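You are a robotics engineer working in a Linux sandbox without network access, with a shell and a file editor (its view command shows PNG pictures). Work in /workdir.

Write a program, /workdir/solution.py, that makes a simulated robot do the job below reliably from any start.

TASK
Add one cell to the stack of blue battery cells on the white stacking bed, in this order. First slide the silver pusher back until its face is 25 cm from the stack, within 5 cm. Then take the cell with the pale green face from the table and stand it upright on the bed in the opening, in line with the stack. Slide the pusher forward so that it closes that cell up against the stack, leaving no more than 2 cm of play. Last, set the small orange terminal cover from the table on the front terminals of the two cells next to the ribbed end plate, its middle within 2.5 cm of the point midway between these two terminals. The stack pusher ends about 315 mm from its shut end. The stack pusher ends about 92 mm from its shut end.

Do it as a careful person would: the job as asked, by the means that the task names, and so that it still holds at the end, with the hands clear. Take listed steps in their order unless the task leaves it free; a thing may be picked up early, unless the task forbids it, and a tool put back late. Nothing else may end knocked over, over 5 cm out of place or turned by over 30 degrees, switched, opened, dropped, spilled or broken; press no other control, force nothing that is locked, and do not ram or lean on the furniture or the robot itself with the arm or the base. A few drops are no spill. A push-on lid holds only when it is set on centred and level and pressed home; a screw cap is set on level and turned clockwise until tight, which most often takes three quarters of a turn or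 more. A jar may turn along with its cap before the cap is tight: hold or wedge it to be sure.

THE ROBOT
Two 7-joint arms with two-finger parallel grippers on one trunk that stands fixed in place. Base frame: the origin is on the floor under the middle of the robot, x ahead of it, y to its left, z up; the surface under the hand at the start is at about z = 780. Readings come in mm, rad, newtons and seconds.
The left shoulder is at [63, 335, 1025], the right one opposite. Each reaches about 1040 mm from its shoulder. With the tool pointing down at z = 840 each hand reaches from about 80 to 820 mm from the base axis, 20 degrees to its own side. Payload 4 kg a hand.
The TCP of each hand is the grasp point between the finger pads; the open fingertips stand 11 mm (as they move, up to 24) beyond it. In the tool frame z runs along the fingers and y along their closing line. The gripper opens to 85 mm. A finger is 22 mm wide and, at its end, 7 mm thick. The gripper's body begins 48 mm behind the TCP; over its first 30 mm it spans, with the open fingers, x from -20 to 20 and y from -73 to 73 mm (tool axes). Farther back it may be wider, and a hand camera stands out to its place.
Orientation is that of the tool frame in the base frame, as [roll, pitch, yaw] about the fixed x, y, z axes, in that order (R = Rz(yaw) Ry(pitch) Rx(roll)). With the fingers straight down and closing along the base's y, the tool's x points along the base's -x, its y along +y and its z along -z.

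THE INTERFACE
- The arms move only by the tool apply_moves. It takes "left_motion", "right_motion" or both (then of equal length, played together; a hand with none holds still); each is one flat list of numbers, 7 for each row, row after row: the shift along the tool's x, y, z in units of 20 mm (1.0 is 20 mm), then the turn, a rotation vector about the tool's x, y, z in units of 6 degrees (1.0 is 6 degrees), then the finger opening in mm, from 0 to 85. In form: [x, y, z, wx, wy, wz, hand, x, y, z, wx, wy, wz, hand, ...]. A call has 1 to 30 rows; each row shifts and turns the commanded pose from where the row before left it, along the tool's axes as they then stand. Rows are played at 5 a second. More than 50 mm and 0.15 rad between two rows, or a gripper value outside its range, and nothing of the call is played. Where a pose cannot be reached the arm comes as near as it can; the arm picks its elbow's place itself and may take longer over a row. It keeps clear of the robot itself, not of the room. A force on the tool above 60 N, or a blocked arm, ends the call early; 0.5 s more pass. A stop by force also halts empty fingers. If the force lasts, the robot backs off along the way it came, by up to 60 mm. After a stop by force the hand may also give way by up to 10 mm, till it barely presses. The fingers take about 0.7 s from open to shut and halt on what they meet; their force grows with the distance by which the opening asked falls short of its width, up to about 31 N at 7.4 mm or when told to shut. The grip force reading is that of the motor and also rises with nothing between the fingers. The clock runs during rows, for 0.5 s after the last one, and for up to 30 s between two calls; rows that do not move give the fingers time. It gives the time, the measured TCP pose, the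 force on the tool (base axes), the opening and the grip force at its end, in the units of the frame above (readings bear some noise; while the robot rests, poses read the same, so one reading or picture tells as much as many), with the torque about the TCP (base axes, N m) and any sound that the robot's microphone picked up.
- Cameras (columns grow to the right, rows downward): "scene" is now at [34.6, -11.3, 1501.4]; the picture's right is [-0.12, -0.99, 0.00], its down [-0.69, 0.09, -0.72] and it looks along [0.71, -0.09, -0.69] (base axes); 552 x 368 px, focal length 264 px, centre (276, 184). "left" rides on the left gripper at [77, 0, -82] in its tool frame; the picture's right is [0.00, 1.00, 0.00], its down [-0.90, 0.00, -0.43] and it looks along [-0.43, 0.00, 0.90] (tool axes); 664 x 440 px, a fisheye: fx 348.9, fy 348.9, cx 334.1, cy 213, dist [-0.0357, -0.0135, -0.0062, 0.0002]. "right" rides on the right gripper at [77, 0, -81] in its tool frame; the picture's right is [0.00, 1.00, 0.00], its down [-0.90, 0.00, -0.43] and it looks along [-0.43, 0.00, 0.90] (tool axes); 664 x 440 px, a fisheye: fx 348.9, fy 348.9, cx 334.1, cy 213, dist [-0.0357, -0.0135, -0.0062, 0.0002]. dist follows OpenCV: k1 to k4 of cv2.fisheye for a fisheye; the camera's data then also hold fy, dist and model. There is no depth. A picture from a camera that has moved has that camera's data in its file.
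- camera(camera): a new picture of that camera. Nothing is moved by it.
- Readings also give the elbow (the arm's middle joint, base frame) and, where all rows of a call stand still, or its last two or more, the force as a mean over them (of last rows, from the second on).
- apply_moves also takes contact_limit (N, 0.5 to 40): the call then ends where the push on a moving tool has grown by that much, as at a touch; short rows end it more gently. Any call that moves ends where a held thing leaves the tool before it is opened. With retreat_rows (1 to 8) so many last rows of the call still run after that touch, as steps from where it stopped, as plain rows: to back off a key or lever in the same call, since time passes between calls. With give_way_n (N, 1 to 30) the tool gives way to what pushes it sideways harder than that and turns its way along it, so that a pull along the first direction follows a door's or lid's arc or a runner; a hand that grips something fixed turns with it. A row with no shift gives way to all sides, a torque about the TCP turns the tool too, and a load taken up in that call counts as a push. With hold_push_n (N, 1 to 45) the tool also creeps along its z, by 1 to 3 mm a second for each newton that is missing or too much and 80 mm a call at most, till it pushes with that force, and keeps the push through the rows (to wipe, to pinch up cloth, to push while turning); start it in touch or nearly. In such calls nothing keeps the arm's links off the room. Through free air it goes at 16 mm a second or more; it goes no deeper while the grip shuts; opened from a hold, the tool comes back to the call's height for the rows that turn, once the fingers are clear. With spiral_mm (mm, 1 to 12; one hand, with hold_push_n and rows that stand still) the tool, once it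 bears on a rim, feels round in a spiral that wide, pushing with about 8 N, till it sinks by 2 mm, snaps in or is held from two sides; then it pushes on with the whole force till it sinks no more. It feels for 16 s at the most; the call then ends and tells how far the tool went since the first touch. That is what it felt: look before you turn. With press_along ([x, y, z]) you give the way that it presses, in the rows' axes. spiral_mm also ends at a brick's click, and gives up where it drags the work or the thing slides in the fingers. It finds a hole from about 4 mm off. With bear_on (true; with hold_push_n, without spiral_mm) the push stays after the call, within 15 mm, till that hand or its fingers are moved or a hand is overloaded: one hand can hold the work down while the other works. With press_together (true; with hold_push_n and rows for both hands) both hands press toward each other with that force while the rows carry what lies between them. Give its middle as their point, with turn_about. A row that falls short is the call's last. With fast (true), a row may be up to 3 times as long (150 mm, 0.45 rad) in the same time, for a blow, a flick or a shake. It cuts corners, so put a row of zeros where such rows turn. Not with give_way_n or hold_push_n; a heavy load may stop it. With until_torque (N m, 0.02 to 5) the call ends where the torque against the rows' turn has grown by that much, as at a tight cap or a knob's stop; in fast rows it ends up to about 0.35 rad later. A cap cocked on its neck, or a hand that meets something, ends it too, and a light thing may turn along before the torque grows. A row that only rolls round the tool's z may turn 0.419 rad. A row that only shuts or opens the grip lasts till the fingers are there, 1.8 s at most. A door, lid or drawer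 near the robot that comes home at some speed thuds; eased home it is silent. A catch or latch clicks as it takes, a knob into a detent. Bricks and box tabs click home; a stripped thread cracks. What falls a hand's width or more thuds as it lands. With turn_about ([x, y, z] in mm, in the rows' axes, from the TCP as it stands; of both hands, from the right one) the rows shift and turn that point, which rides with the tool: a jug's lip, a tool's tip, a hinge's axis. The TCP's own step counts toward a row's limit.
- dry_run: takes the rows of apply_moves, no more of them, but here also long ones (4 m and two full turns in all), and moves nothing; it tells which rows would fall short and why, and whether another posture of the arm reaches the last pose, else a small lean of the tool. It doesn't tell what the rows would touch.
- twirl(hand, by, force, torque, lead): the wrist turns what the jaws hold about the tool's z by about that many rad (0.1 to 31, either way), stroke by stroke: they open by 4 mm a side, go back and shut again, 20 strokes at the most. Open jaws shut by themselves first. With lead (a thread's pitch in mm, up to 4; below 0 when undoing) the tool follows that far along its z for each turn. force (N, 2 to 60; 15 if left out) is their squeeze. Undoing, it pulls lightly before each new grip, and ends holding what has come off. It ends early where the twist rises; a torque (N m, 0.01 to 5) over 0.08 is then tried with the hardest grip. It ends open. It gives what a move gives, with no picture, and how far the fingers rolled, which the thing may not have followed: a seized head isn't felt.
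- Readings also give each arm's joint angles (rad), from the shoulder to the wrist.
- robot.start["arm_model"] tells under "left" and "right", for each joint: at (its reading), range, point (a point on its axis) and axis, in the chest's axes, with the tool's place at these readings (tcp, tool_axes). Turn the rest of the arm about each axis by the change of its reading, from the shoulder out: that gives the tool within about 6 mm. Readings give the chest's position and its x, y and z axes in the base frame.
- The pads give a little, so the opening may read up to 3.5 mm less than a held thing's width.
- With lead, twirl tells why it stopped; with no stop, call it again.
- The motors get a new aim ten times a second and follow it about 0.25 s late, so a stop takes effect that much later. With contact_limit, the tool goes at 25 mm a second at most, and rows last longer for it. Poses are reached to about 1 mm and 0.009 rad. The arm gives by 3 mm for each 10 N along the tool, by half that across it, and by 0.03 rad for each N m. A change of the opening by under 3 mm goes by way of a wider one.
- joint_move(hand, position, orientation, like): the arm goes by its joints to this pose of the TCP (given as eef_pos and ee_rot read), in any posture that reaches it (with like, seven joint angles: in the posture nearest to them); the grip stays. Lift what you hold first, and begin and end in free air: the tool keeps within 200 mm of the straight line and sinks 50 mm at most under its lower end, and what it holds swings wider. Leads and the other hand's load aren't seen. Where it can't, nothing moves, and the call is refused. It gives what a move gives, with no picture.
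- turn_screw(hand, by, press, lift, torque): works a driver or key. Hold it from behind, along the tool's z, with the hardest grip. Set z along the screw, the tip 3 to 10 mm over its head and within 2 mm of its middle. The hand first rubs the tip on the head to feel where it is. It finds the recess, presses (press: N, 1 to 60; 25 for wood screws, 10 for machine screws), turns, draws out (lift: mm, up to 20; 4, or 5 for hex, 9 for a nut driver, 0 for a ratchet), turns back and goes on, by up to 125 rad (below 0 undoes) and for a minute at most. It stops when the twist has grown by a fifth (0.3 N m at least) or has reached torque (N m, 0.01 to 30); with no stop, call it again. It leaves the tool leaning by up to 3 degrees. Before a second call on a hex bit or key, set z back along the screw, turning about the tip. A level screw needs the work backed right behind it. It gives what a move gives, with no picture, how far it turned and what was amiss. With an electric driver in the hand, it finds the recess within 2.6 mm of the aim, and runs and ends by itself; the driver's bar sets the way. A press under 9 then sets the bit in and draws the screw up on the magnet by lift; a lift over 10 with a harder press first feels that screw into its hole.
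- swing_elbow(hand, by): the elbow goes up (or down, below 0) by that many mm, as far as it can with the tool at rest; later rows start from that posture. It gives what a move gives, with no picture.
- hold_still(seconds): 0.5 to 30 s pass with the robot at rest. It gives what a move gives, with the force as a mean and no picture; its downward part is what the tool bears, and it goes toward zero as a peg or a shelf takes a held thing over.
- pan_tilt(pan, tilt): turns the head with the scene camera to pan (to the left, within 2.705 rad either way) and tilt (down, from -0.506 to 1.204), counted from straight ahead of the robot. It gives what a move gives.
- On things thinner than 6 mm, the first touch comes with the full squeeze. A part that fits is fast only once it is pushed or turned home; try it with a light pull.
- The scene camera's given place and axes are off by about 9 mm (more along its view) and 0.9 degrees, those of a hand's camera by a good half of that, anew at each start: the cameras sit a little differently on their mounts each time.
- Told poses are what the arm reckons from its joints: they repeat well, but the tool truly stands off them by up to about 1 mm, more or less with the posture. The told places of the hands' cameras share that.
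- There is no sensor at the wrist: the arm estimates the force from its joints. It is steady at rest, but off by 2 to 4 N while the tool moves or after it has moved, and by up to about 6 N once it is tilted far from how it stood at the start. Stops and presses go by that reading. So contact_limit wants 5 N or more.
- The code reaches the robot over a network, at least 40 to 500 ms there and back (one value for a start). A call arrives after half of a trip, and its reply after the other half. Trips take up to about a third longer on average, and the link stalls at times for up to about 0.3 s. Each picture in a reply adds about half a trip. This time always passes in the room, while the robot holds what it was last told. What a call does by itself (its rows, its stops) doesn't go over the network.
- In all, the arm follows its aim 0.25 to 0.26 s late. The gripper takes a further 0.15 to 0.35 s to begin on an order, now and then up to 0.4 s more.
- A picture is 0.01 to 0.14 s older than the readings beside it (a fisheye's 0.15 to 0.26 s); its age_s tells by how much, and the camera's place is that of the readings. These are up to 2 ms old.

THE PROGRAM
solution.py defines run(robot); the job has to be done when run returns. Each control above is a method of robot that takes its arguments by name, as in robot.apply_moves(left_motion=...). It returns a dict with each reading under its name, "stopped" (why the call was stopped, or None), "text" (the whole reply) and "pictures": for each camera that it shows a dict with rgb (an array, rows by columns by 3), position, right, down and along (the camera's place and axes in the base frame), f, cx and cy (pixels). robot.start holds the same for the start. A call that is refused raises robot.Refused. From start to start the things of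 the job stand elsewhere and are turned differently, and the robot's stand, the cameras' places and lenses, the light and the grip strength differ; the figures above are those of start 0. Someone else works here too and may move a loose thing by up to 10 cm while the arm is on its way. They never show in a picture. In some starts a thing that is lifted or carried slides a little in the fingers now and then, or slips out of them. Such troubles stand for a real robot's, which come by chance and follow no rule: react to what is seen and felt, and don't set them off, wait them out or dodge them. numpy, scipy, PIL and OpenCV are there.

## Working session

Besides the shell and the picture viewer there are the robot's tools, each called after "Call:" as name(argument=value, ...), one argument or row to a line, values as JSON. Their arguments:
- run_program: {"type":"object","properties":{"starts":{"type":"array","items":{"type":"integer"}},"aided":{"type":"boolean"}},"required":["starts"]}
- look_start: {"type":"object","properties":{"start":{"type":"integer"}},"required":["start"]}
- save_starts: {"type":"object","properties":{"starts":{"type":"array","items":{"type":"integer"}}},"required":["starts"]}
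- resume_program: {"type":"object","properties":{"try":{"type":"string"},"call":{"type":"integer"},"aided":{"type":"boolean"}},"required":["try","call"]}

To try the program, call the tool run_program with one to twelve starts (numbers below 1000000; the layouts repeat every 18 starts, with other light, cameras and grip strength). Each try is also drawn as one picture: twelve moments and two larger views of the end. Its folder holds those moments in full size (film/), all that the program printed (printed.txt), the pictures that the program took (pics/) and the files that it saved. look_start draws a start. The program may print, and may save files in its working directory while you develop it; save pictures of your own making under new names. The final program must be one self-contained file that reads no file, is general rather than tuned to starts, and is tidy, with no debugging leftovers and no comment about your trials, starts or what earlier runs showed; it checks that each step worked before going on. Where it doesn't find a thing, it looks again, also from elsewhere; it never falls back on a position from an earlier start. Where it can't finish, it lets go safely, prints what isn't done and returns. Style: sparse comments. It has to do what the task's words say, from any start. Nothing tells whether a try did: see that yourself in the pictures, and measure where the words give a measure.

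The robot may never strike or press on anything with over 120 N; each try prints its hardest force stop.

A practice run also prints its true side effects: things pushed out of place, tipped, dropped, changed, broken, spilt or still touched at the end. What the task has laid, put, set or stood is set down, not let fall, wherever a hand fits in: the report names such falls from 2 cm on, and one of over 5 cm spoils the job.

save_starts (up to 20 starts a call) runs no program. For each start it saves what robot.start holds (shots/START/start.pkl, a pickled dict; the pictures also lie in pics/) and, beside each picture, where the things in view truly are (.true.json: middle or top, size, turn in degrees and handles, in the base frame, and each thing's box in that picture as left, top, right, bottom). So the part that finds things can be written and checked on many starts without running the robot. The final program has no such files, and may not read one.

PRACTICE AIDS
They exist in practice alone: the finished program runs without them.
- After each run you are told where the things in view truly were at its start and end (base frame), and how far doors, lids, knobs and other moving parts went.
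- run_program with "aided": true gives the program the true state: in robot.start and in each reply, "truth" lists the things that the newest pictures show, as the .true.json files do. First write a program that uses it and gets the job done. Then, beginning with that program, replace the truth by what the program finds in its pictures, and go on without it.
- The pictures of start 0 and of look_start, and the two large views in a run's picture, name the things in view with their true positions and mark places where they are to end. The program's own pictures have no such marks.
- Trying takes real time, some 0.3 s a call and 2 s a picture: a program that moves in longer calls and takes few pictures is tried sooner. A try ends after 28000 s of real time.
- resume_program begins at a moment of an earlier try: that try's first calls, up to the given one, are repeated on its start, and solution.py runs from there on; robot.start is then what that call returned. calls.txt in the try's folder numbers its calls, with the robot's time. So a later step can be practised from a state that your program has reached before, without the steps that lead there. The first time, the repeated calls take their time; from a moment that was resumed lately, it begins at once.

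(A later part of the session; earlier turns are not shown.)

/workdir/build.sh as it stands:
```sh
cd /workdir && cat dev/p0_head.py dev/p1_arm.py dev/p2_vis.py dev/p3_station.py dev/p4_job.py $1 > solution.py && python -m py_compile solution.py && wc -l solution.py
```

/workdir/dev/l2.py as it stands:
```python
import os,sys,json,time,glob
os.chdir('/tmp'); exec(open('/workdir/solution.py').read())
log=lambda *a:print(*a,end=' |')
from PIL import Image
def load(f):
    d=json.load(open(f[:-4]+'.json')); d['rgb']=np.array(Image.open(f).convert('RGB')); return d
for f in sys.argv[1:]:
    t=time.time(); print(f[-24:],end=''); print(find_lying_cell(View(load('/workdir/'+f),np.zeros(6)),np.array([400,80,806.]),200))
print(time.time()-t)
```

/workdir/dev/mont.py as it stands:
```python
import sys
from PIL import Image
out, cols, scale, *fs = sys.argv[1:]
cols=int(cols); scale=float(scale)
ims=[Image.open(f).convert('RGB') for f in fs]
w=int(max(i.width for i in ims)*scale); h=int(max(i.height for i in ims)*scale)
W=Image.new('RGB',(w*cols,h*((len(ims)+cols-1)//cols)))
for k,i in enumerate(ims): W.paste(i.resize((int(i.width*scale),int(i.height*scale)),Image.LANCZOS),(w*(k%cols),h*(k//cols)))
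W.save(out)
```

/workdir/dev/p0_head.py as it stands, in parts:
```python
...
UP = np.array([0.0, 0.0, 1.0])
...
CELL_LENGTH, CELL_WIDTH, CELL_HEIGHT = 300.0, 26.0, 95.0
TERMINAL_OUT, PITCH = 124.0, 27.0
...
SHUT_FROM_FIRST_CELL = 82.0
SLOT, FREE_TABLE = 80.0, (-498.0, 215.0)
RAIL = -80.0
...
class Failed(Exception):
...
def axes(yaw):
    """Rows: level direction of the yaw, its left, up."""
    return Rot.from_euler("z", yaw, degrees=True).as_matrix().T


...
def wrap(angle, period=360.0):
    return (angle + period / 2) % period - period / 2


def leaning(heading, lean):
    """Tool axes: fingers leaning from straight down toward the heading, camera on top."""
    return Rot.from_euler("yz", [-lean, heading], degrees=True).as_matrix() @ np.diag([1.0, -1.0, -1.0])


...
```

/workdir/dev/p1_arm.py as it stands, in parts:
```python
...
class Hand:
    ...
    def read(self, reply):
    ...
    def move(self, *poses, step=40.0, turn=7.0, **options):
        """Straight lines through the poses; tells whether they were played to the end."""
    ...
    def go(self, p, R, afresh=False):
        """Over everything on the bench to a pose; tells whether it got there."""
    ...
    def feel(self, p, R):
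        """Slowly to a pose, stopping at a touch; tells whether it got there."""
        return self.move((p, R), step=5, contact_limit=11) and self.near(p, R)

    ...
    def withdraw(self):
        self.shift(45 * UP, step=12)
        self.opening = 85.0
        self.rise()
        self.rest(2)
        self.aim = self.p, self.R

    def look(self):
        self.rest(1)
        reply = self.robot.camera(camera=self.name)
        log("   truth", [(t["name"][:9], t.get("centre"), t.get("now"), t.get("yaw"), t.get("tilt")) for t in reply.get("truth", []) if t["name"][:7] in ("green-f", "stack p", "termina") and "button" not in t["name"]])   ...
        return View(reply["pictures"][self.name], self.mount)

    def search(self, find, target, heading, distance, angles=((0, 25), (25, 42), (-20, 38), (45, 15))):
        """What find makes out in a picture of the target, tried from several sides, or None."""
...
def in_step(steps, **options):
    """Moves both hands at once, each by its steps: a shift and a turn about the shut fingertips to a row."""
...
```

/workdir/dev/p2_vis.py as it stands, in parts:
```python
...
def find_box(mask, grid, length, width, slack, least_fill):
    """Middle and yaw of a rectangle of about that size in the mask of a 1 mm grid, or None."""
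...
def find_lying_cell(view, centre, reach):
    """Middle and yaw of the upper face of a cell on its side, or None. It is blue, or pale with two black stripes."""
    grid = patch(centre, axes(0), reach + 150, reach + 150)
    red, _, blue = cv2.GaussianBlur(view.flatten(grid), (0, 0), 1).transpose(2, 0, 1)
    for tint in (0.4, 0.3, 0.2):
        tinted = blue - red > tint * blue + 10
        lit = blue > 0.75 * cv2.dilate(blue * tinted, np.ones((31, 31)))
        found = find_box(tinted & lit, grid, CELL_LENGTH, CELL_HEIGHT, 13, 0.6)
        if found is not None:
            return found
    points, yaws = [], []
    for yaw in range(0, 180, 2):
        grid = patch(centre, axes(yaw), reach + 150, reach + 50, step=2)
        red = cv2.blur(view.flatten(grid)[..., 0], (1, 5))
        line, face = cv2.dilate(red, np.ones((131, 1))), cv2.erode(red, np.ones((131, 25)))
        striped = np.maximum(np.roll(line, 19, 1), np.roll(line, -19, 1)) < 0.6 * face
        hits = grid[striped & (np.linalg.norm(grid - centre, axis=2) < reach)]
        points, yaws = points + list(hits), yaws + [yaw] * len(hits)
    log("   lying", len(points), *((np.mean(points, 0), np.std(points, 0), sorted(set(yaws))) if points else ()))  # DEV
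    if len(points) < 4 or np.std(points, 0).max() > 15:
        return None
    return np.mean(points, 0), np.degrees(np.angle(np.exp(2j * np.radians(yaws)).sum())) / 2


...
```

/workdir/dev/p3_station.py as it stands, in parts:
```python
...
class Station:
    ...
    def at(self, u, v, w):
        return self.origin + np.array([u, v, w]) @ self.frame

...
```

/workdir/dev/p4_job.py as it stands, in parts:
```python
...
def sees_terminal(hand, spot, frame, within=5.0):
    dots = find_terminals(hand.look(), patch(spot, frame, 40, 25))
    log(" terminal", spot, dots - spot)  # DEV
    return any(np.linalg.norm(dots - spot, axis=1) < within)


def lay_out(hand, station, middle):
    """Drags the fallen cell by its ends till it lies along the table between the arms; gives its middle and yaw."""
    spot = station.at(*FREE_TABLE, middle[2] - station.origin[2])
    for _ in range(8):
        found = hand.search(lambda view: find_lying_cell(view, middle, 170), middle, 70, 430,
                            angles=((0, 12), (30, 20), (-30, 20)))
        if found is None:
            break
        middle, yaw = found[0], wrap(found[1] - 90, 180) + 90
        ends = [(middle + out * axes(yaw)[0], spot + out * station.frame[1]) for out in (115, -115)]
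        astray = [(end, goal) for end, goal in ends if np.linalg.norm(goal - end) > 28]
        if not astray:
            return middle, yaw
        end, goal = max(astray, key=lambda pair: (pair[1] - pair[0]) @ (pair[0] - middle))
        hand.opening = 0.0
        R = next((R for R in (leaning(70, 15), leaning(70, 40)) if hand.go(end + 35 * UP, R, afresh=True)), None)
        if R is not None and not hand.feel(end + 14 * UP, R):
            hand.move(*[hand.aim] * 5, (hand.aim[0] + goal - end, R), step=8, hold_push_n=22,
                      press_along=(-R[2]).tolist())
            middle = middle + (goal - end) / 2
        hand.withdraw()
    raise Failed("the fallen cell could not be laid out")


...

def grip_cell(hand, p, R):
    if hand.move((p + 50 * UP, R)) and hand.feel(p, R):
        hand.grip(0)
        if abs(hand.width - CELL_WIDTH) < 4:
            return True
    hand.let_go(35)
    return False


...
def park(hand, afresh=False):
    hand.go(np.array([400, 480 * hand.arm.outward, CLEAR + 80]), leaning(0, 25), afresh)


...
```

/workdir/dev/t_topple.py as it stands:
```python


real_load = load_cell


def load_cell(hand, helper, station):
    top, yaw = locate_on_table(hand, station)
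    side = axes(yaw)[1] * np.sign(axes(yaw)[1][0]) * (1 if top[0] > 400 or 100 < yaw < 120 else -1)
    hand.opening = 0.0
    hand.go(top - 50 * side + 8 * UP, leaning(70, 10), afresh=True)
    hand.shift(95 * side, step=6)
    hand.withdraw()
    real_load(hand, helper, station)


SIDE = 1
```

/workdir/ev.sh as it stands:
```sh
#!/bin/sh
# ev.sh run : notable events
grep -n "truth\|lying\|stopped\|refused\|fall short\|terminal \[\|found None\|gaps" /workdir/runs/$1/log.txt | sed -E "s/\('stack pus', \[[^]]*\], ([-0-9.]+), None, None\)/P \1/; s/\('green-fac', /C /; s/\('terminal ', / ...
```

Call:
run_program(
  starts=[0,1,2,16],
  aided=true,
)

```text
start 0: the program ran to its end; ended at 491 s after 325 calls; force stops 0; side effects: none; picture: runs/025_start0/film.png
truly, at the start (base frame, mm): stack pusher middle [738.0, 81.0, 899.0], slid to -80.0 (shut 90.0, open -500.0); green-faced battery cell middle [414.0, 89.0, 827.0], turned 109.0 degrees; stacking bed middle [891.0, 307.0, 872.0], turned -90.0 degrees; terminal cover middle [431.0, -199.0, 786.0], turned 94.0 degrees; first two front terminals top [776.0, -221.0, 973.0], turned -90.0 degrees; bolt middle [452.0, -350.0, 789.0], turned -90.0 degrees
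truly, at the end (base frame, mm): stack pusher middle [738.0, -6.0, 899.0], slid to 7.5 (shut 90.0, open -500.0); green-faced battery cell middle [902.0, -84.0, 922.0], turned 0.0 degrees; stacking bed middle [891.0, 307.0, 872.0], turned -90.0 degrees; terminal cover middle [780.0, -218.0, 978.0], turned -93.0 degrees; first two front terminals top [777.0, -221.0, 973.0], turned -90.0 degrees; pusher back button middle [510.0, -580.0, 832.0], slid to -0.0 (shut 0.0, open 5.0); height gauge block middle [410.0, 630.0, 825.0], turned -85.0 degrees; busbar middle [423.0, 469.0, 787.0], turned -94.0 degrees; busbar middle [375.0, 469.0, 787.0], turned -93.0 degrees; busbar tray middle [400.0, 470.0, 790.0], turned -90.0 degrees; stack press button middle [510.0, -635.0, 832.0], slid to -0.0 (shut 0.0, open 5.0); busbar middle [423.0, 525.0, 787.0], turned -89.0 degrees; busbar middle [375.0, 525.0, 787.0], turned -94.0 degrees; busbar middle [423.0, 413.0, 787.0], turned -91.0 degrees; busbar middle [375.0, 413.0, 787.0], turned -87.0 degrees; bolt middle [452.0, -350.0, 789.0], turned -90.0 degrees
truly, parts that move: stack pusher slides from 90 (shut) to -500 (open) mm: -80 at the start, -214 to 7.5 on the way, 7.5 at the end; hold-down clamp slides from 0 (shut) to 10 (open) mm: -0 at the start, -0 to -0 on the way, -0 at the end; middle cupboard left door turns from 0 (shut) to 110 (open) degrees: 0 at the start, 0 to 0 on the way, 0 at the end; pusher back button slides from 0 (shut) to 5 (open) mm: -0 at the start, -0 to -0 on the way, -0 at the end; stack press button slides from 0 (shut) to 5 (open) mm: -0 at the start, -0 to -0 on the way, -0 at the end
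Done.

start 1: the program ran to its end; ended at 153 s after 103 calls; force stops 0; side effects: belt cell padded tipped; picture: runs/025_start1/film.png
truly, at the start (base frame, mm): stack pusher middle [738.0, 131.0, 899.0], slid to -80.0 (shut 90.0, open -500.0); green-faced battery cell middle [353.0, 149.0, 827.0], turned -37.0 degrees; stacking bed middle [891.0, 357.0, 872.0], turned -90.0 degrees; terminal cover middle [355.0, -131.0, 786.0], turned 2.0 degrees; first two front terminals top [776.0, -171.0, 973.0], turned -90.0 degrees; bolt middle [383.0, -300.0, 789.0], turned -90.0 degrees; busbar middle [375.0, 463.0, 787.0], turned -87.0 degrees; busbar middle [423.0, 463.0, 787.0], turned -91.0 degrees; busbar middle [375.0, 519.0, 787.0], turned -93.0 degrees; busbar middle [423.0, 519.0, 787.0], turned -94.0 degrees; busbar tray middle [400.0, 520.0, 790.0], turned -90.0 degrees
truly, at the end (base frame, mm): stack pusher middle [738.0, 263.0, 899.0], slid to -212.1 (shut 90.0, open -500.0); green-faced battery cell middle [317.0, 101.0, 793.0], turned -37.0 degrees; stacking bed middle [891.0, 357.0, 872.0], turned -90.0 degrees; terminal cover middle [355.0, -131.0, 786.0], turned 2.0 degrees; first two front terminals top [776.0, -171.0, 973.0], turned -90.0 degrees; pusher back button middle [510.0, -530.0, 832.0], slid to -0.0 (shut 0.0, open 5.0); stack press button middle [510.0, -585.0, 832.0], slid to -0.0 (shut 0.0, open 5.0); busbar middle [423.0, 463.0, 787.0], turned -91.0 degrees; busbar middle [375.0, 463.0, 787.0], turned -87.0 degrees; busbar middle [423.0, 519.0, 787.0], turned -94.0 degrees; busbar middle [375.0, 519.0, 787.0], turned -93.0 degrees; busbar tray middle [400.0, 520.0, 790.0], turned -90.0 degrees; cell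 call button middle [510.0, -640.0, 832.0], slid to -0.0 (shut 0.0, open 5.0); busbar middle [423.0, 575.0, 787.0], turned -89.0 degrees; busbar middle [375.0, 575.0, 787.0], turned -94.0 degrees; height gauge block middle [410.0, 680.0, 825.0], turned -85.0 degrees
truly, parts that move: stack pusher slides from 90 (shut) to -500 (open) mm: -80 at the start, -212.1 to -80 on the way, -212.1 at the end; hold-down clamp slides from 0 (shut) to 10 (open) mm: -0 at the start, -0 to -0 on the way, -0 at the end; pusher back button slides from 0 (shut) to 5 (open) mm: -0 at the start, -0 to -0 on the way, -0 at the end; stack press button slides from 0 (shut) to 5 (open) mm: -0 at the start, -0 to -0 on the way, -0 at the end; cell call button slides from 0 (shut) to 5 (open) mm: -0 at the start, -0 to -0 on the way, -0 at the end
Stopped: the fallen cell could not be laid out. Not done: stand the cell on the bed, close the cell up, set the cover on.

start 2: the program ran to its end; ended at 520 s after 328 calls; force stops 0; side effects: none; picture: runs/025_start2/film.png
truly, at the start (base frame, mm): stack pusher middle [738.0, 131.0, 899.0], slid to -80.0 (shut 90.0, open -500.0); green-faced battery cell middle [338.0, 142.0, 827.0], turned 111.0 degrees; stacking bed middle [891.0, 357.0, 872.0], turned -90.0 degrees; terminal cover middle [374.0, -167.0, 786.0], turned 146.0 degrees; first two front terminals top [776.0, -171.0, 973.0], turned -90.0 degrees; bolt middle [400.0, -300.0, 789.0], turned -90.0 degrees
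truly, at the end (base frame, mm): stack pusher middle [738.0, 44.0, 899.0], slid to 7.2 (shut 90.0, open -500.0); green-faced battery cell middle [902.0, -34.0, 922.0], turned 0.0 degrees; stacking bed middle [891.0, 357.0, 872.0], turned -90.0 degrees; terminal cover middle [777.0, -170.0, 979.0], turned -92.0 degrees; first two front terminals top [776.0, -171.0, 973.0], turned -90.0 degrees; pusher back button middle [510.0, -530.0, 832.0], slid to -0.0 (shut 0.0, open 5.0); stack press button middle [510.0, -585.0, 832.0], slid to -0.0 (shut 0.0, open 5.0); busbar middle [375.0, 463.0, 787.0], turned -87.0 degrees; busbar middle [423.0, 463.0, 787.0], turned -91.0 degrees; busbar middle [375.0, 519.0, 787.0], turned -93.0 degrees; busbar middle [423.0, 519.0, 787.0], turned -94.0 degrees; busbar tray middle [400.0, 520.0, 790.0], turned -90.0 degrees; cell call button middle [510.0, -640.0, 832.0], slid to -0.0 (shut 0.0, open 5.0); busbar middle [375.0, 575.0, 787.0], turned -94.0 degrees; busbar middle [423.0, 575.0, 787.0], turned -89.0 degrees; height gauge block middle [410.0, 680.0, 825.0], turned -85.0 degrees
truly, parts that move: stack pusher slides from 90 (shut) to -500 (open) mm: -80 at the start, -212.4 to 7.2 on the way, 7.2 at the end; hold-down clamp slides from 0 (shut) to 10 (open) mm: -0 at the start, -0 to -0 on the way, -0 at the end; middle cupboard left door turns from 0 (shut) to 110 (open) degrees: 0 at the start, 0 to 0 on the way, 0 at the end; pusher back button slides from 0 (shut) to 5 (open) mm: -0 at the start, -0 to -0 on the way, -0 at the end; stack press button slides from 0 (shut) to 5 (open) mm: -0 at the start, -0 to -0 on the way, -0 at the end; cell call button slides from 0 (shut) to 5 (open) mm: -0 at the start, -0 to -0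 on the way, -0 at the end
Done.

start 16: the program ran to its end; ended at 488 s after 316 calls; force stops 0; side effects: none; picture: runs/025_start16/film.png
truly, at the start (base frame, mm): stack pusher middle [788.0, 131.0, 899.0], slid to -80.0 (shut 90.0, open -500.0); green-faced battery cell middle [514.0, 150.0, 827.0], turned -90.0 degrees; stacking bed middle [941.0, 357.0, 872.0], turned -90.0 degrees; terminal cover middle [499.0, -134.0, 786.0], turned -75.0 degrees; first two front terminals top [826.0, -171.0, 973.0], turned -90.0 degrees; bolt middle [514.0, -300.0, 789.0], turned -90.0 degrees
truly, at the end (base frame, mm): stack pusher middle [788.0, 44.0, 899.0], slid to 6.7 (shut 90.0, open -500.0); green-faced battery cell middle [951.0, -33.0, 922.0], turned 180.0 degrees; stacking bed middle [941.0, 357.0, 872.0], turned -90.0 degrees; terminal cover middle [829.0, -166.0, 978.0], turned -88.0 degrees; first two front terminals top [826.0, -171.0, 973.0], turned -90.0 degrees; pusher back button middle [560.0, -530.0, 832.0], slid to -0.0 (shut 0.0, open 5.0); busbar middle [425.0, 463.0, 787.0], turned -87.0 degrees; busbar middle [425.0, 519.0, 787.0], turned -93.0 degrees; stack press button middle [560.0, -585.0, 832.0], slid to -0.0 (shut 0.0, open 5.0); busbar tray middle [450.0, 520.0, 790.0], turned -90.0 degrees; busbar middle [473.0, 463.0, 787.0], turned -91.0 degrees; busbar middle [473.0, 519.0, 787.0], turned -94.0 degrees; busbar middle [425.0, 575.0, 787.0], turned -94.0 degrees; busbar middle [473.0, 575.0, 787.0], turned -89.0 degrees; height gauge block middle [460.0, 680.0, 825.0], turned -85.0 degrees; cell call button middle [560.0, -640.0, 832.0], slid to -0.0 (shut 0.0, open 5.0)
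truly, parts that move: stack pusher slides from 90 (shut) to -500 (open) mm: -80 at the start, -213.1 to 6.7 on the way, 6.7 at the end; hold-down clamp slides from 0 (shut) to 10 (open) mm: -0 at the start, -0 to -0 on the way, -0 at the end; pusher back button slides from 0 (shut) to 5 (open) mm: -0 at the start, -0 to -0 on the way, -0 at the end; stack press button slides from 0 (shut) to 5 (open) mm: -0 at the start, -0 to -0 on the way, -0 at the end; cell call button slides from 0 (shut) to 5 (open) mm: -0 at the start, -0 to -0 on the way, -0 at the end; clamp switch turns from -45 (shut) to 45 (open) degrees: -45 at the start, -45 to -45 on the way, -45 at the end; middle cupboard left door turns from 0 (shut) to 110 (open) degrees: 0 at the start, 0 to 0 on the way, 0 at the end
Done.
```

```bash
cd /workdir && ./ev.sh 025_start1 | sed -E 's/, T \[.*//' | head -20; grep "blob\|found" runs/025_start1/log.txt | tail -12 | cut -c1-140; ls runs/025_start1/pics/*right.png | sed 's/.*\///' | tail -7 | tr '\n' ' '
```

```text
12: truth [P -80, C [353, 149, 827], -37, 0)
79: truth [P -212.1, C [353, 149, 827], -37, 0)
106: truth [P -212.1, C [317, 101, 793], -37, 90)
112: lying 0
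113: found None
118: truth [P -212.1, C [317, 101, 793], -37, 90)
120: lying 0
121: found None
127: truth [P -212.1, C [317, 101, 793], -37, 90)
132: lying 0
133: found None
138: truth [P -212.1, C [317, 101, 793], -37, 90)
155: lying 0
156: found None
161: truth [P -212.1, C [317, 101, 793], -37, 90)
165: lying 0
166: found None
171: truth [P -212.1, C [317, 101, 793], -37, 90)
172: lying 0
173: found None
   blob [326.5 100.8 806. ] [285.2  90.3] 0.84
   blob [320.9 106.  806. ] [301.8  91.9] 0.86
 found (array([320.9, 106. , 806. ]), np.float64(142.91416756566144))
   blob [274.1 137.7 806. ] [186.7  88.9] 0.77
   blob [284.9 130.  806. ] [214.5  89.9] 0.79
   blob [295.1 122.9 806. ] [240.9  91.2] 0.78
 found None
   blob [312.8 108.3 806. ] [199.   89.4] 0.69
   blob [307.2 113.4 806. ] [269.1  90.6] 0.72
   blob [313.8 109.  806. ] [285.   91.6] 0.79
 found None
 found None
090_right.png 095_right.png 101_right.png 106_right.png 111_right.png 115_right.png 120_right.png 
```

```bash
cd /workdir && python dev/mont.py /tmp/m.png 3 0.7 runs/025_start1/pics/{090,095,101,111,115,120}_right.png
```

```text
(no output)
```

View /tmp/m.png

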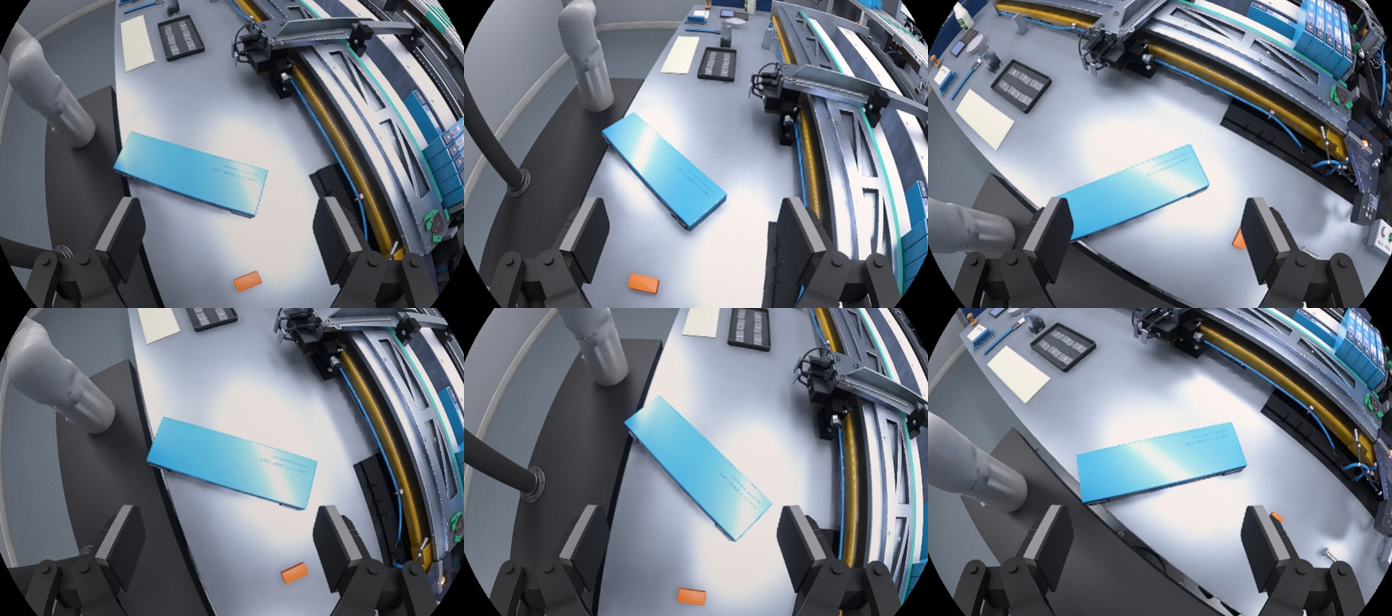

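```bash
cd /workdir && python - <<'EOF'
p='dev/p2_vis.py'; s=open(p).read()
s=s.replace('for tint in (0.4, 0.3, 0.2):','for tint in (0.4, 0.3, 0.2, 0.12, 0.06):').replace('tint * blue + 10','tint * blue + 6')
open(p,'w').write(s)
p='dev/p4_job.py'; s=open(p).read()
s=s.replace('angles=((0, 12), (30, 20), (-30, 20)))','angles=((0, 12), (30, 20), (-30, 20), (20, 40), (-20, 40)))')
open(p,'w').write(s)
EOF
sh build.sh dev/t_topple.py; sed -i 's/log=lambda \*a:print(\*a,end=. |.)/log=lambda *a:0/' dev/l2.py; python dev/l2.py runs/025_start1/pics/{074,090,095,101,106,111,115,120}_right.png runs/024_start0/pics/{073,078,095,100,106,111}_right.png runs/024_start2/pics/{074,090,095,101,105,110}_right.png runs/024_start16/pics/{074,120}_right.png 2>&1| sed -E 's/np.float64|array//g; s/ +/ /g' | cut -c1-100
```

```text
943 solution.py
tart1/pics/074_right.pngNone
tart1/pics/090_right.png(([310.4, 108.2, 806. ]), (142.89576395964218))
tart1/pics/095_right.pngNone
tart1/pics/101_right.pngNone
tart1/pics/106_right.png(([314. , 107.1, 806. ]), (143.13011104465548))
tart1/pics/111_right.pngNone
tart1/pics/115_right.png(([316.1, 103.1, 806. ]), (142.86141710315465))
tart1/pics/120_right.pngNone
tart0/pics/073_right.pngNone
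tart0/pics/078_right.pngNone
tart0/pics/095_right.png(([466.2, 102.9, 806. ]), (109.02560284956094))
tart0/pics/100_right.png(([470.4, 100.6, 806. ]), (109.29004213511392))
tart0/pics/106_right.png(([463.7, 107.6, 806. ]), (109.00598636909695))
tart0/pics/111_right.png(([465.1, 104.2, 806. ]), (109.87686787393463))
tart2/pics/074_right.pngNone
tart2/pics/090_right.png(([390.8, 158.1, 806. ]), (111.32757285311936))
tart2/pics/095_right.png(([392.5, 158. , 806. ]), (110.9987235871249))
tart2/pics/101_right.png(([389.8, 159.3, 806. ]), (110.72555142438111))
tart2/pics/105_right.png(([392.9, 158.7, 806. ]), (110.7168674754342))
tart2/pics/110_right.png(([389. , 159.9, 806. ]), (111.11159616336946))
art16/pics/074_right.pngNone
art16/pics/120_right.png(([534.4, 155. , 806. ]), (-68.7198951470186))
1.0042028427124023
```

```bash
cd /workdir && python - <<'EOF'
p='dev/p2_vis.py'; s=open(p).read()
s=s.replace('''    for tint in (0.4, 0.3, 0.2, 0.12, 0.06):
''','''    for glare, tint in itertools.product((1, 45), (0.4, 0.3, 0.2, 0.12)):
''')
s=s.replace('''        found = find_box(tinted & lit, grid, CELL_LENGTH, CELL_HEIGHT, 13, 0.6)
''','''        face = cv2.morphologyEx(np.uint8(tinted & lit), cv2.MORPH_OPEN, np.ones((9, 9)))
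        face = cv2.morphologyEx(face, cv2.MORPH_CLOSE, np.ones((glare, glare)))
        found = find_box(face, grid, CELL_LENGTH, CELL_HEIGHT, 13, 0.6)
''')
open(p,'w').write(s)
EOF
sh build.sh dev/t_topple.py; python dev/l2.py runs/025_start1/pics/{074,090,095,101,106,111,115,120}_right.png runs/024_start0/pics/{073,078,095,100,106,111}_right.png runs/024_start2/pics/{074,090,095,101,105,110}_right.png runs/024_start16/pics/{074,120}_right.png 2>&1| sed -E 's/np.float64|array//g; s/ +/ /g' | cut -c1-66
```

```text
945 solution.py
tart1/pics/074_right.pngNone
tart1/pics/090_right.png(([311.5, 109. , 806. ]), (142.89576567372
tart1/pics/095_right.pngNone
tart1/pics/101_right.pngNone
tart1/pics/106_right.png(([314. , 107.1, 806. ]), (143.13011104465
tart1/pics/111_right.pngNone
tart1/pics/115_right.pngNone
tart1/pics/120_right.png(([315.6, 107.7, 806. ]), (142.76516300655
tart0/pics/073_right.pngNone
tart0/pics/078_right.pngNone
tart0/pics/095_right.png(([466.4, 103. , 806. ]), (109.02560284956
tart0/pics/100_right.png(([469.6, 101.2, 806. ]), (109.09349262503
tart0/pics/106_right.png(([463.7, 107.6, 806. ]), (109.00598636909
tart0/pics/111_right.png(([465.1, 104.2, 806. ]), (109.87686787393
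tart2/pics/074_right.pngNone
tart2/pics/090_right.png(([390.9, 158.1, 806. ]), (111.33686754761
tart2/pics/095_right.png(([392.5, 158. , 806. ]), (110.99872358712
tart2/pics/101_right.png(([389.8, 159.4, 806. ]), (110.72555171655
tart2/pics/105_right.png(([392.9, 158.7, 806. ]), (110.71686747543
tart2/pics/110_right.png(([389.1, 159.9, 806. ]), (111.06738458590
art16/pics/074_right.pngNone
art16/pics/120_right.png(([534.4, 155. , 806. ]), (-68.71989514701
1.1146726608276367
```

```bash
cd /workdir && python - <<'EOF'
p='dev/p2_vis.py'; s=open(p).read()
s=s.replace('''    for glare, tint in itertools.product((1, 45), (0.4, 0.3, 0.2, 0.12)):
''','''    for tint in (0.4, 0.3, 0.2, 0.12, 0.06):
''')
s=s.replace('''        face = cv2.morphologyEx(np.uint8(tinted & lit), cv2.MORPH_OPEN, np.ones((9, 9)))
        face = cv2.morphologyEx(face, cv2.MORPH_CLOSE, np.ones((glare, glare)))
        found = find_box(face, grid, CELL_LENGTH, CELL_HEIGHT, 13, 0.6)
''','''        found = find_box(tinted & lit, grid, CELL_LENGTH, CELL_HEIGHT, 13, 0.6)
''')
open(p,'w').write(s)
p='dev/p4_job.py'; s=open(p).read()
s=s.replace('angles=((0, 12), (30, 20), (-30, 20), (20, 40), (-20, 40)))','angles=((0, 12), (30, 20), (-30, 20), (0, 32), (-40, 38), (30, 40)))')
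open(p,'w').write(s)
EOF
sh build.sh dev/t_topple.py; for s in 0 2 16; do echo == $s; ./ev.sh 025_start$s | sed -E 's/, T \[.*//; s/truth .P [-0-9.]+, //' | grep "C \[\|terminal" | awk -F: '{if ($2!=p) print $2; p=$2}' | sed -n '2,16p' | tr '\n' ';' | cut -c1-900; echo; done
```

```text
943 solution.py
== 0
 C [471, 108, 793], 109, 90); C [458, 104, 793], 113, 90); C [409, 91, 793], 97, 90); C [448, 98, 822], 97, 138); terminal [433.9 -28.2 868.8] []; C [417, 94, 793], 97, 90); C [409, 91, 793], 94, 90); C [373, 92, 826], 94, 36); terminal [404.2 -30.1 868.8] [[ 4.7 2.3 -2.8]]; C [358, 90, 836], 94, 30); C [360, 91, 835], 93, 4); C [360, 91, 828], 93, 3); C [357, 91, 827], 93, 0); terminal [350. 217.4 875. ] [[0.5 0.2 0. ]]; C [678, -45, 980], 0, 1);

== 2
 C [393, 163, 793], 111, 90); C [385, 149, 793], 107, 90); C [415, 148, 793], 99, 90); C [454, 154, 821], 99, 136); terminal [437.1 26.4 868.8] []; C [423, 149, 793], 98, 90); C [410, 144, 793], 94, 90); C [374, 143, 827], 93, 36); terminal [401.2 19.5 868.8] [[ 5.1 1.6 -3. ]]; C [357, 141, 838], 93, 34); C [359, 142, 838], 92, 6); C [359, 142, 828], 92, 6); C [354, 142, 827], 93, 0); terminal [347.9 266.2 875. ] [[ 0.1 -0.3 0. ]]; C [675, 4, 979], 0, 0);

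== 16
 C [552, 157, 795], -69, 90); C [523, 152, 793], -59, 90); C [448, 133, 793], -82, 90); C [486, 144, 822], -82, 137); terminal [473.7 17.8 868.8] []; C [456, 140, 793], -82, 90); C [420, 139, 826], -82, 36); terminal [458. 20.1 868.8] [[ 5. -0.1 -2.9]]; C [405, 136, 836], -82, 31); C [407, 137, 836], -83, 4); C [407, 138, 828], -83, 4); C [404, 137, 827], -83, 0); terminal [387.4 262. 875. ] [[-0.6 -0.7 0. ]]; C [727, 5, 980], -180, 1); C [728, 5, 950], -180, 0);
```

Call:
run_program(
  starts=[1,3,4,7],
  aided=true,
)

```text
start 1: the program ran to its end; ended at 441 s after 306 calls; force stops 0; side effects: none; picture: runs/026_start1/film.png
truly, at the start (base frame, mm): stack pusher middle [738.0, 131.0, 899.0], slid to -80.0 (shut 90.0, open -500.0); green-faced battery cell middle [353.0, 149.0, 827.0], turned -37.0 degrees; stacking bed middle [891.0, 357.0, 872.0], turned -90.0 degrees; terminal cover middle [355.0, -131.0, 786.0], turned 2.0 degrees; first two front terminals top [776.0, -171.0, 973.0], turned -90.0 degrees; bolt middle [383.0, -300.0, 789.0], turned -90.0 degrees; busbar middle [375.0, 463.0, 787.0], turned -87.0 degrees; busbar middle [423.0, 463.0, 787.0], turned -91.0 degrees; busbar middle [375.0, 519.0, 787.0], turned -93.0 degrees; busbar middle [423.0, 519.0, 787.0], turned -94.0 degrees; busbar tray middle [400.0, 520.0, 790.0], turned -90.0 degrees
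truly, at the end (base frame, mm): stack pusher middle [738.0, 43.0, 899.0], slid to 8.3 (shut 90.0, open -500.0); green-faced battery cell middle [901.0, -35.0, 922.0], turned 180.0 degrees; stacking bed middle [891.0, 357.0, 872.0], turned -90.0 degrees; terminal cover middle [780.0, -166.0, 978.0], turned -90.0 degrees; first two front terminals top [776.0, -171.0, 973.0], turned -90.0 degrees; pusher back button middle [510.0, -530.0, 832.0], slid to -0.0 (shut 0.0, open 5.0); stack press button middle [510.0, -585.0, 832.0], slid to -0.0 (shut 0.0, open 5.0); busbar middle [423.0, 463.0, 787.0], turned -91.0 degrees; busbar middle [375.0, 463.0, 787.0], turned -87.0 degrees; busbar middle [423.0, 519.0, 787.0], turned -94.0 degrees; busbar middle [375.0, 519.0, 787.0], turned -93.0 degrees; busbar tray middle [400.0, 520.0, 790.0], turned -90.0 degrees; cell call button middle [510.0, -640.0, 832.0], slid to -0.0 (shut 0.0, open 5.0); busbar middle [423.0, 575.0, 787.0], turned -89.0 degrees; busbar middle [375.0, 575.0, 787.0], turned -94.0 degrees; height gauge block middle [410.0, 680.0, 825.0], turned -85.0 degrees
truly, parts that move: stack pusher slides from 90 (shut) to -500 (open) mm: -80 at the start, -213 to 8.3 on the way, 8.3 at the end; hold-down clamp slides from 0 (shut) to 10 (open) mm: -0 at the start, -0 to -0 on the way, -0 at the end; middle cupboard left door turns from 0 (shut) to 110 (open) degrees: 0 at the start, 0 to 0 on the way, 0 at the end; pusher back button slides from 0 (shut) to 5 (open) mm: -0 at the start, -0 to -0 on the way, -0 at the end; stack press button slides from 0 (shut) to 5 (open) mm: -0 at the start, -0 to -0 on the way, -0 at the end; cell call button slides from 0 (shut) to 5 (open) mm: -0 at the start, -0 to -0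 on the way, -0 at the end
Done.

start 3: the program ran to its end; ended at 503 s after 320 calls; force stops 0; side effects: none; picture: runs/026_start3/film.png
truly, at the start (base frame, mm): stack pusher middle [738.0, 81.0, 899.0], slid to -80.0 (shut 90.0, open -500.0); green-faced battery cell middle [429.0, 116.0, 827.0], turned -44.0 degrees; stacking bed middle [891.0, 307.0, 872.0], turned -90.0 degrees; terminal cover middle [412.0, -185.0, 786.0], turned 137.0 degrees; first two front terminals top [776.0, -221.0, 973.0], turned -90.0 degrees; bolt middle [408.0, -350.0, 789.0], turned -90.0 degrees
truly, at the end (base frame, mm): stack pusher middle [738.0, -6.0, 899.0], slid to 7.2 (shut 90.0, open -500.0); green-faced battery cell middle [900.0, -83.0, 922.0], turned -180.0 degrees; stacking bed middle [891.0, 307.0, 872.0], turned -90.0 degrees; terminal cover middle [778.0, -217.0, 978.0], turned -92.0 degrees; first two front terminals top [777.0, -221.0, 973.0], turned -90.0 degrees; pusher back button middle [510.0, -580.0, 832.0], slid to -0.0 (shut 0.0, open 5.0); height gauge block middle [410.0, 630.0, 825.0], turned -85.0 degrees; busbar middle [423.0, 469.0, 787.0], turned -94.0 degrees; busbar middle [375.0, 469.0, 787.0], turned -93.0 degrees; busbar tray middle [400.0, 470.0, 790.0], turned -90.0 degrees; stack press button middle [510.0, -635.0, 832.0], slid to -0.0 (shut 0.0, open 5.0); busbar middle [423.0, 525.0, 787.0], turned -89.0 degrees; busbar middle [375.0, 525.0, 787.0], turned -94.0 degrees; busbar middle [423.0, 413.0, 787.0], turned -91.0 degrees; busbar middle [375.0, 413.0, 787.0], turned -87.0 degrees; bolt middle [408.0, -350.0, 789.0], turned -90.0 degrees
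truly, parts that move: stack pusher slides from 90 (shut) to -500 (open) mm: -80 at the start, -213.4 to 7.2 on the way, 7.2 at the end; hold-down clamp slides from 0 (shut) to 10 (open) mm: -0 at the start, -0 to -0 on the way, -0 at the end; middle cupboard left door turns from 0 (shut) to 110 (open) degrees: 0 at the start, 0 to 0 on the way, 0 at the end; pusher back button slides from 0 (shut) to 5 (open) mm: -0 at the start, -0 to -0 on the way, -0 at the end; stack press button slides from 0 (shut) to 5 (open) mm: -0 at the start, -0 to -0 on the way, -0 at the end
Done.

start 4: the program ran to its end; ended at 388 s after 220 calls; force stops 0; side effects: belt cell padded tipped; picture: runs/026_start4/film.png
truly, at the start (base frame, mm): stack pusher middle [738.0, 31.0, 899.0], slid to -80.0 (shut 90.0, open -500.0); green-faced battery cell middle [329.0, 30.0, 827.0], turned 111.0 degrees; stacking bed middle [891.0, 257.0, 872.0], turned -90.0 degrees; terminal cover middle [324.0, -237.0, 786.0], turned 91.0 degrees; first two front terminals top [776.0, -271.0, 973.0], turned -90.0 degrees
truly, at the end (base frame, mm): stack pusher middle [738.0, 160.0, 899.0], slid to -208.9 (shut 90.0, open -500.0); green-faced battery cell middle [421.0, 43.0, 793.0], turned 93.0 degrees; stacking bed middle [891.0, 257.0, 872.0], turned -90.0 degrees; terminal cover middle [324.0, -237.0, 786.0], turned 91.0 degrees; first two front terminals top [776.0, -271.0, 973.0], turned -90.0 degrees; height gauge block middle [410.0, 580.0, 825.0], turned -85.0 degrees; busbar middle [423.0, 475.0, 787.0], turned -89.0 degrees; busbar middle [375.0, 475.0, 787.0], turned -94.0 degrees; pusher back button middle [510.0, -630.0, 832.0], slid to -0.0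 (shut 0.0, open 5.0); busbar middle [423.0, 419.0, 787.0], turned -94.0 degrees; busbar middle [375.0, 419.0, 787.0], turned -93.0 degrees; busbar tray middle [400.0, 420.0, 790.0], turned -90.0 degrees; bolt middle [363.0, -400.0, 789.0], turned -90.0 degrees; busbar middle [423.0, 363.0, 787.0], turned -91.0 degrees; busbar middle [375.0, 363.0, 787.0], turned -87.0 degrees; stack press button middle [510.0, -685.0, 832.0], slid to -0.0 (shut 0.0, open 5.0)
truly, parts that move: stack pusher slides from 90 (shut) to -500 (open) mm: -80 at the start, -210.8 to -80 on the way, -208.9 at the end; hold-down clamp slides from 0 (shut) to 10 (open) mm: -0 at the start, -0 to -0 on the way, -0 at the end; middle cupboard left door turns from 0 (shut) to 110 (open) degrees: 0 at the start, 0 to 0 on the way, 0 at the end; pusher back button slides from 0 (shut) to 5 (open) mm: -0 at the start, -0 to -0 on the way, -0 at the end; stack press button slides from 0 (shut) to 5 (open) mm: -0 at the start, -0 to -0 on the way, -0 at the end
Stopped: the fallen cell is out of reach. Not done: stand the cell on the bed, close the cell up, set the cover on.

start 7: the program ran to its end; ended at 508 s after 294 calls; force stops 0; side effects: none; picture: runs/026_start7/film.png
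truly, at the start (base frame, mm): stack pusher middle [738.0, 81.0, 899.0], slid to -80.0 (shut 90.0, open -500.0); green-faced battery cell middle [446.0, 100.0, 827.0], turned -90.0 degrees; stacking bed middle [891.0, 307.0, 872.0], turned -90.0 degrees; terminal cover middle [417.0, -181.0, 786.0], turned -99.0 degrees; first two front terminals top [776.0, -221.0, 973.0], turned -90.0 degrees
truly, at the end (base frame, mm): stack pusher middle [738.0, -6.0, 899.0], slid to 7.1 (shut 90.0, open -500.0); green-faced battery cell middle [901.0, -84.0, 922.0], turned 180.0 degrees; stacking bed middle [891.0, 307.0, 872.0], turned -90.0 degrees; terminal cover middle [779.0, -218.0, 978.0], turned -92.0 degrees; first two front terminals top [776.0, -221.0, 973.0], turned -90.0 degrees; pusher back button middle [510.0, -580.0, 832.0], slid to -0.0 (shut 0.0, open 5.0); height gauge block middle [410.0, 630.0, 825.0], turned -85.0 degrees; busbar middle [423.0, 469.0, 787.0], turned -94.0 degrees; busbar middle [375.0, 469.0, 787.0], turned -93.0 degrees; busbar tray middle [400.0, 470.0, 790.0], turned -90.0 degrees; stack press button middle [510.0, -635.0, 832.0], slid to -0.0 (shut 0.0, open 5.0); busbar middle [423.0, 525.0, 787.0], turned -89.0 degrees; busbar middle [375.0, 525.0, 787.0], turned -94.0 degrees; busbar middle [423.0, 413.0, 787.0], turned -91.0 degrees; busbar middle [375.0, 413.0, 787.0], turned -87.0 degrees; bolt middle [446.0, -350.0, 789.0], turned -90.0 degrees
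truly, parts that move: stack pusher slides from 90 (shut) to -500 (open) mm: -80 at the start, -213.5 to 7.1 on the way, 7.1 at the end; hold-down clamp slides from 0 (shut) to 10 (open) mm: -0 at the start, -0 to -0 on the way, -0 at the end; middle cupboard left door turns from 0 (shut) to 110 (open) degrees: 0 at the start, 0 to 0 on the way, 0 at the end; pusher back button slides from 0 (shut) to 5 (open) mm: -0 at the start, -0 to -0 on the way, -0 at the end; stack press button slides from 0 (shut) to 5 (open) mm: -0 at the start, -0 to -0 on the way, -0 at the end
Done.
```

```bash
cd /workdir && ./ev.sh 026_start4 | sed -E 's/, T \[.*//' | tail -14; tail -32 runs/026_start4/log.txt | grep -v "dry every" | cut -c1-200 | head -22
```

```text
264: truth [P -209.3, C [413, 44, 793], 93, 90)
276: lying 0
277: found None
282: truth [P -209.3, C [413, 44, 793], 93, 90)
297: lying 0
298: found None
303: truth [P -209.3, C [413, 44, 793], 93, 90)
319: truth [P -209.3, C [452, 44, 823], 93, 138)
320: terminal [429.6 -81.1 868.8] []
338: truth [P -209.3, C [421, 43, 793], 93, 90)
343: lying 0
344: found None
349: truth [P -209.3, C [421, 43, 793], 93, 90)
356: . left 377.1 [444.1 228.1 828.7]  F [-1.6 -0.3 2.7] w 0.0 STOP row 23 : the force on the tool changed by as much as was asked; the commanded pose
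   . left 356.1 [ 399.8  479.8 1169.9] off [-0.2 -0.2 -0.1] F [-0.7 -1.1 -0.1] w 85.3 [-0.8 -0.1 -0.1  1.7 -0.3  1.3  0.7] 
 go right [ 378.   -52.6 1115.1] 70 38
   . right 358.7 [ 377.7  -52.5 1115.1] off [-0.3  0.1  0. ] F [ 0.7 -0.2 -1.2] w 84.7 [-0.2 -0.1 -0.5  1.9 -0.7  1.   1.2] 
   . right 359.6 [ 377.8  -52.6 1115. ] off [-0.2 -0.  -0.1] F [ 0.7 -0.4 -1.4] w 84.7 [-0.2 -0.1 -0.5  1.9 -0.7  1.   1.2] 
   truth [('stack pus', [738.0, 160.0, 899.0], -209.3, None, None), ('green-fac', [421.0, 43.0, 793.0], None, 93.0, 90), ('terminal ', [324.0, -237.0, 786.0], None, 91.0, 0)]
   blob [414.5  40.7 806. ] [299.  90.] 0.31
   blob [417.4  41.1 806. ] [300.4  93.6] 0.49
   blob [143.  221.7 806. ] [283.4  98.3] 0.47
   blob [140.6 147.7 806. ] [429.7  97.5] 0.65
   lying 0
 found None
 go right [ 437.3  -98.5 1098. ] 100 45
   . right 363.0 [ 437.3  -98.2 1098. ] off [-0.   0.3 -0. ] F [ 0.  -0.3 -0.6] w 84.7 [-0.3  0.3 -0.4  1.6 -0.7  1.3  1.8] 
   . right 363.8 [ 437.2  -98.2 1098.2] off [-0.1  0.3  0.2] F [-0.3 -0.1 -0.9] w 84.7 [-0.3  0.3 -0.4  1.6 -0.7  1.3  1.8] 
   truth [('stack pus', [738.0, 160.0, 899.0], -209.3, None, None), ('green-fac', [421.0, 43.0, 793.0], None, 93.0, 90), ('terminal ', [324.0, -237.0, 786.0], None, 91.0, 0)]
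   blob [420.6  41.2 806. ] [300.3  90.3] 0.81
 found (array([420.6,  41.2, 806. ]), np.float64(92.56759156389056))
 go left [444.3 227.5 810. ] -107 35
   . left 368.8 [ 444.1  227.  1090.2] off [-0.2 -0.5  0.2] F [ 0.3 -0.1  1. ] w 85.3 [-0.4  0.4 -0.4  1.5 -0.4  1.6  2. ] 
   . left 371.8 [444.5 227.2 934.8] off [ 0.2 -0.3 -0.2] F [-0.7 -0.6  1.5] w 0.0 [-0.4  0.5 -0.4  1.8 -0.4  1.1  2.2] 
   . left 377.1 [444.1 228.1 828.7] off [0. 0. 0.] F [-1.6 -0.3  2.7] w 0.0 [-0.4  0.7 -0.4  1.9 -0.4  0.9  2.3] stopped in row 23 (left hand): the force on the tool changed by as much as was asked; t
 go left [ 400.  480. 1170.] 0 25
```

```bash
cd /workdir && python - <<'EOF'
p='dev/p4_job.py'; s=open(p).read()
i=s.index('def lay_out('); j=s.index('def grip_cell(')
s=s[:i]+'''def lay_out(hand, station, middle, spot):
    """Drags the fallen cell by its ends till it lies along the table at the spot; gives its middle and yaw."""
    for _ in range(10):
        found = hand.search(lambda view: find_lying_cell(view, middle, 170), middle, 70, 430,
                            angles=((0, 12), (30, 20), (-30, 20), (0, 32), (-40, 38), (30, 40)))
        if found is None:
            break
        middle, yaw = found[0], wrap(found[1] - 90, 180) + 90
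        ends = [(middle + out * axes(yaw)[0], spot + out * station.frame[1]) for out in (115, -115)]
        astray = [(end, goal) for end, goal in ends if np.linalg.norm(goal - end) > 22]
        if not astray:
            return middle, yaw
        end, goal = max(astray, key=lambda pair: (pair[1] - pair[0]) @ (pair[0] - middle))
        hand.opening = 0.0
        R = next((R for R in (leaning(70, 15), leaning(70, 40)) if hand.go(end + 35 * UP, R, afresh=True)), None)
        if R is not None and not hand.feel(end + 14 * UP, R):
            hand.move(*[hand.aim] * 5, (hand.aim[0] + goal - end, R), step=8, hold_push_n=22,
                      press_along=(-R[2]).tolist())
            middle = middle + (goal - end) / 2
        hand.withdraw()
    raise Failed("the fallen cell could not be laid out")


def stand_up(left, right, station, middle):
    """The fallen cell is too wide for the fingers: both hands press on its ends and raise one long edge."""
    def together(*stages):
        steps = [(by / rows, turn / rows) for rows, by, turn in stages for _ in range(rows)]
        in_step({left: steps, right: steps}, hold_push_n=20, press_together=True)

    still, off_middle = 0 * UP, 32.0
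    for sign, heading in ((1, 90), (-1, 70)):
        spot = station.at(FREE_TABLE[0] + sign * off_middle, FREE_TABLE[1], middle[2] - station.origin[2])
        middle, yaw = lay_out(right, station, middle, spot)
        along, side = axes(yaw)[0], sign * axes(yaw)[1]
        hinge, hold, standing = np.cross(side, UP), middle + off_middle * side + 4 * UP, False
        left.opening = right.opening = 0.0
        if all(hand.go(hold + end * (CELL_LENGTH / 2 + 35) * along, leaning(yaw + 90 + heading * end, 35), afresh=True)
               for hand, end in ((left, 1), (right, -1))):
            together((12, still, still), (12, 61 * UP, still))
            top = Rot.from_rotvec(54 * hinge, degrees=True).apply([along, UP])
            standing = sees_terminal(right, hold + 60 * UP + 9 * side - TERMINAL_OUT * along, top, 15)
            if standing:
                together((6, 12 * UP, still), (9, still, 29 * hinge), (6, -12 * UP, still), (2, still, still))
                right.look()  # DEV
            else:
                together((14, 2 * off_middle * side - 58 * UP, still))
            in_step({left: [(3 * along, still)] * 6, right: [(-3 * along, still)] * 6})
        left.withdraw()
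        right.withdraw()
        park(left)
        if standing:
            return


'''+s[j:]
open(p,'w').write(s)
p='dev/p0_head.py'; s=open(p).read()
s=s.replace('(-498.0, 215.0)','(-500.0, 215.0)')
open(p,'w').write(s)
EOF
sh build.sh dev/t_topple.py; grep -B14 " terminal \[40" runs/025_start0/log.txt | grep "go right\|\. right\|terminal" | cut -c1-90
```

```text
935 solution.py
 go right [451.7 -87.9 810. ] 114 35
   . right 265.7 [ 451.4  -87.6 1090.3] off [-0.3  0.3  0.3] F [0.5 1.6 0.8] w 85.2 [-0.1 
   . right 268.5 [451.7 -87.6 934.8] off [ 0.   0.3 -0.2] F [0.6 1.4 0.4] w 0.0 [-0.1  0.6
   . right 274.1 [451.9 -88.2 809.3] off [ 0.2 -0.3 -0.7] F [0.5 1.7 1. ] w 0.0 [-0.1  0.8
   . right 279.4 [399.3 -78.4 866.8] off [-52.6   9.8  57.5] F [  2.  -20.5  -7.3] w 0.0 [
   . right 280.2 [399.2 -78.4 866.8] off [-0.1  0.   0. ] F [  1.8 -20.5  -6.9] w 0.0 [-0.
   truth [('stack pus', [738.0, 215.0, 899.0], -213.9, None, None), ('green-fac', [373.0, 
 terminal [404.2 -30.1 868.8] [[ 4.7  2.3 -2.8]]
```

```bash
cd /workdir && sed -i 's/hold + 60 \* UP + 9 \* side/hold + 58 * UP + 9 * side/' dev/p4_job.py && sh build.sh dev/t_topple.py
```

```text
935 solution.py
```

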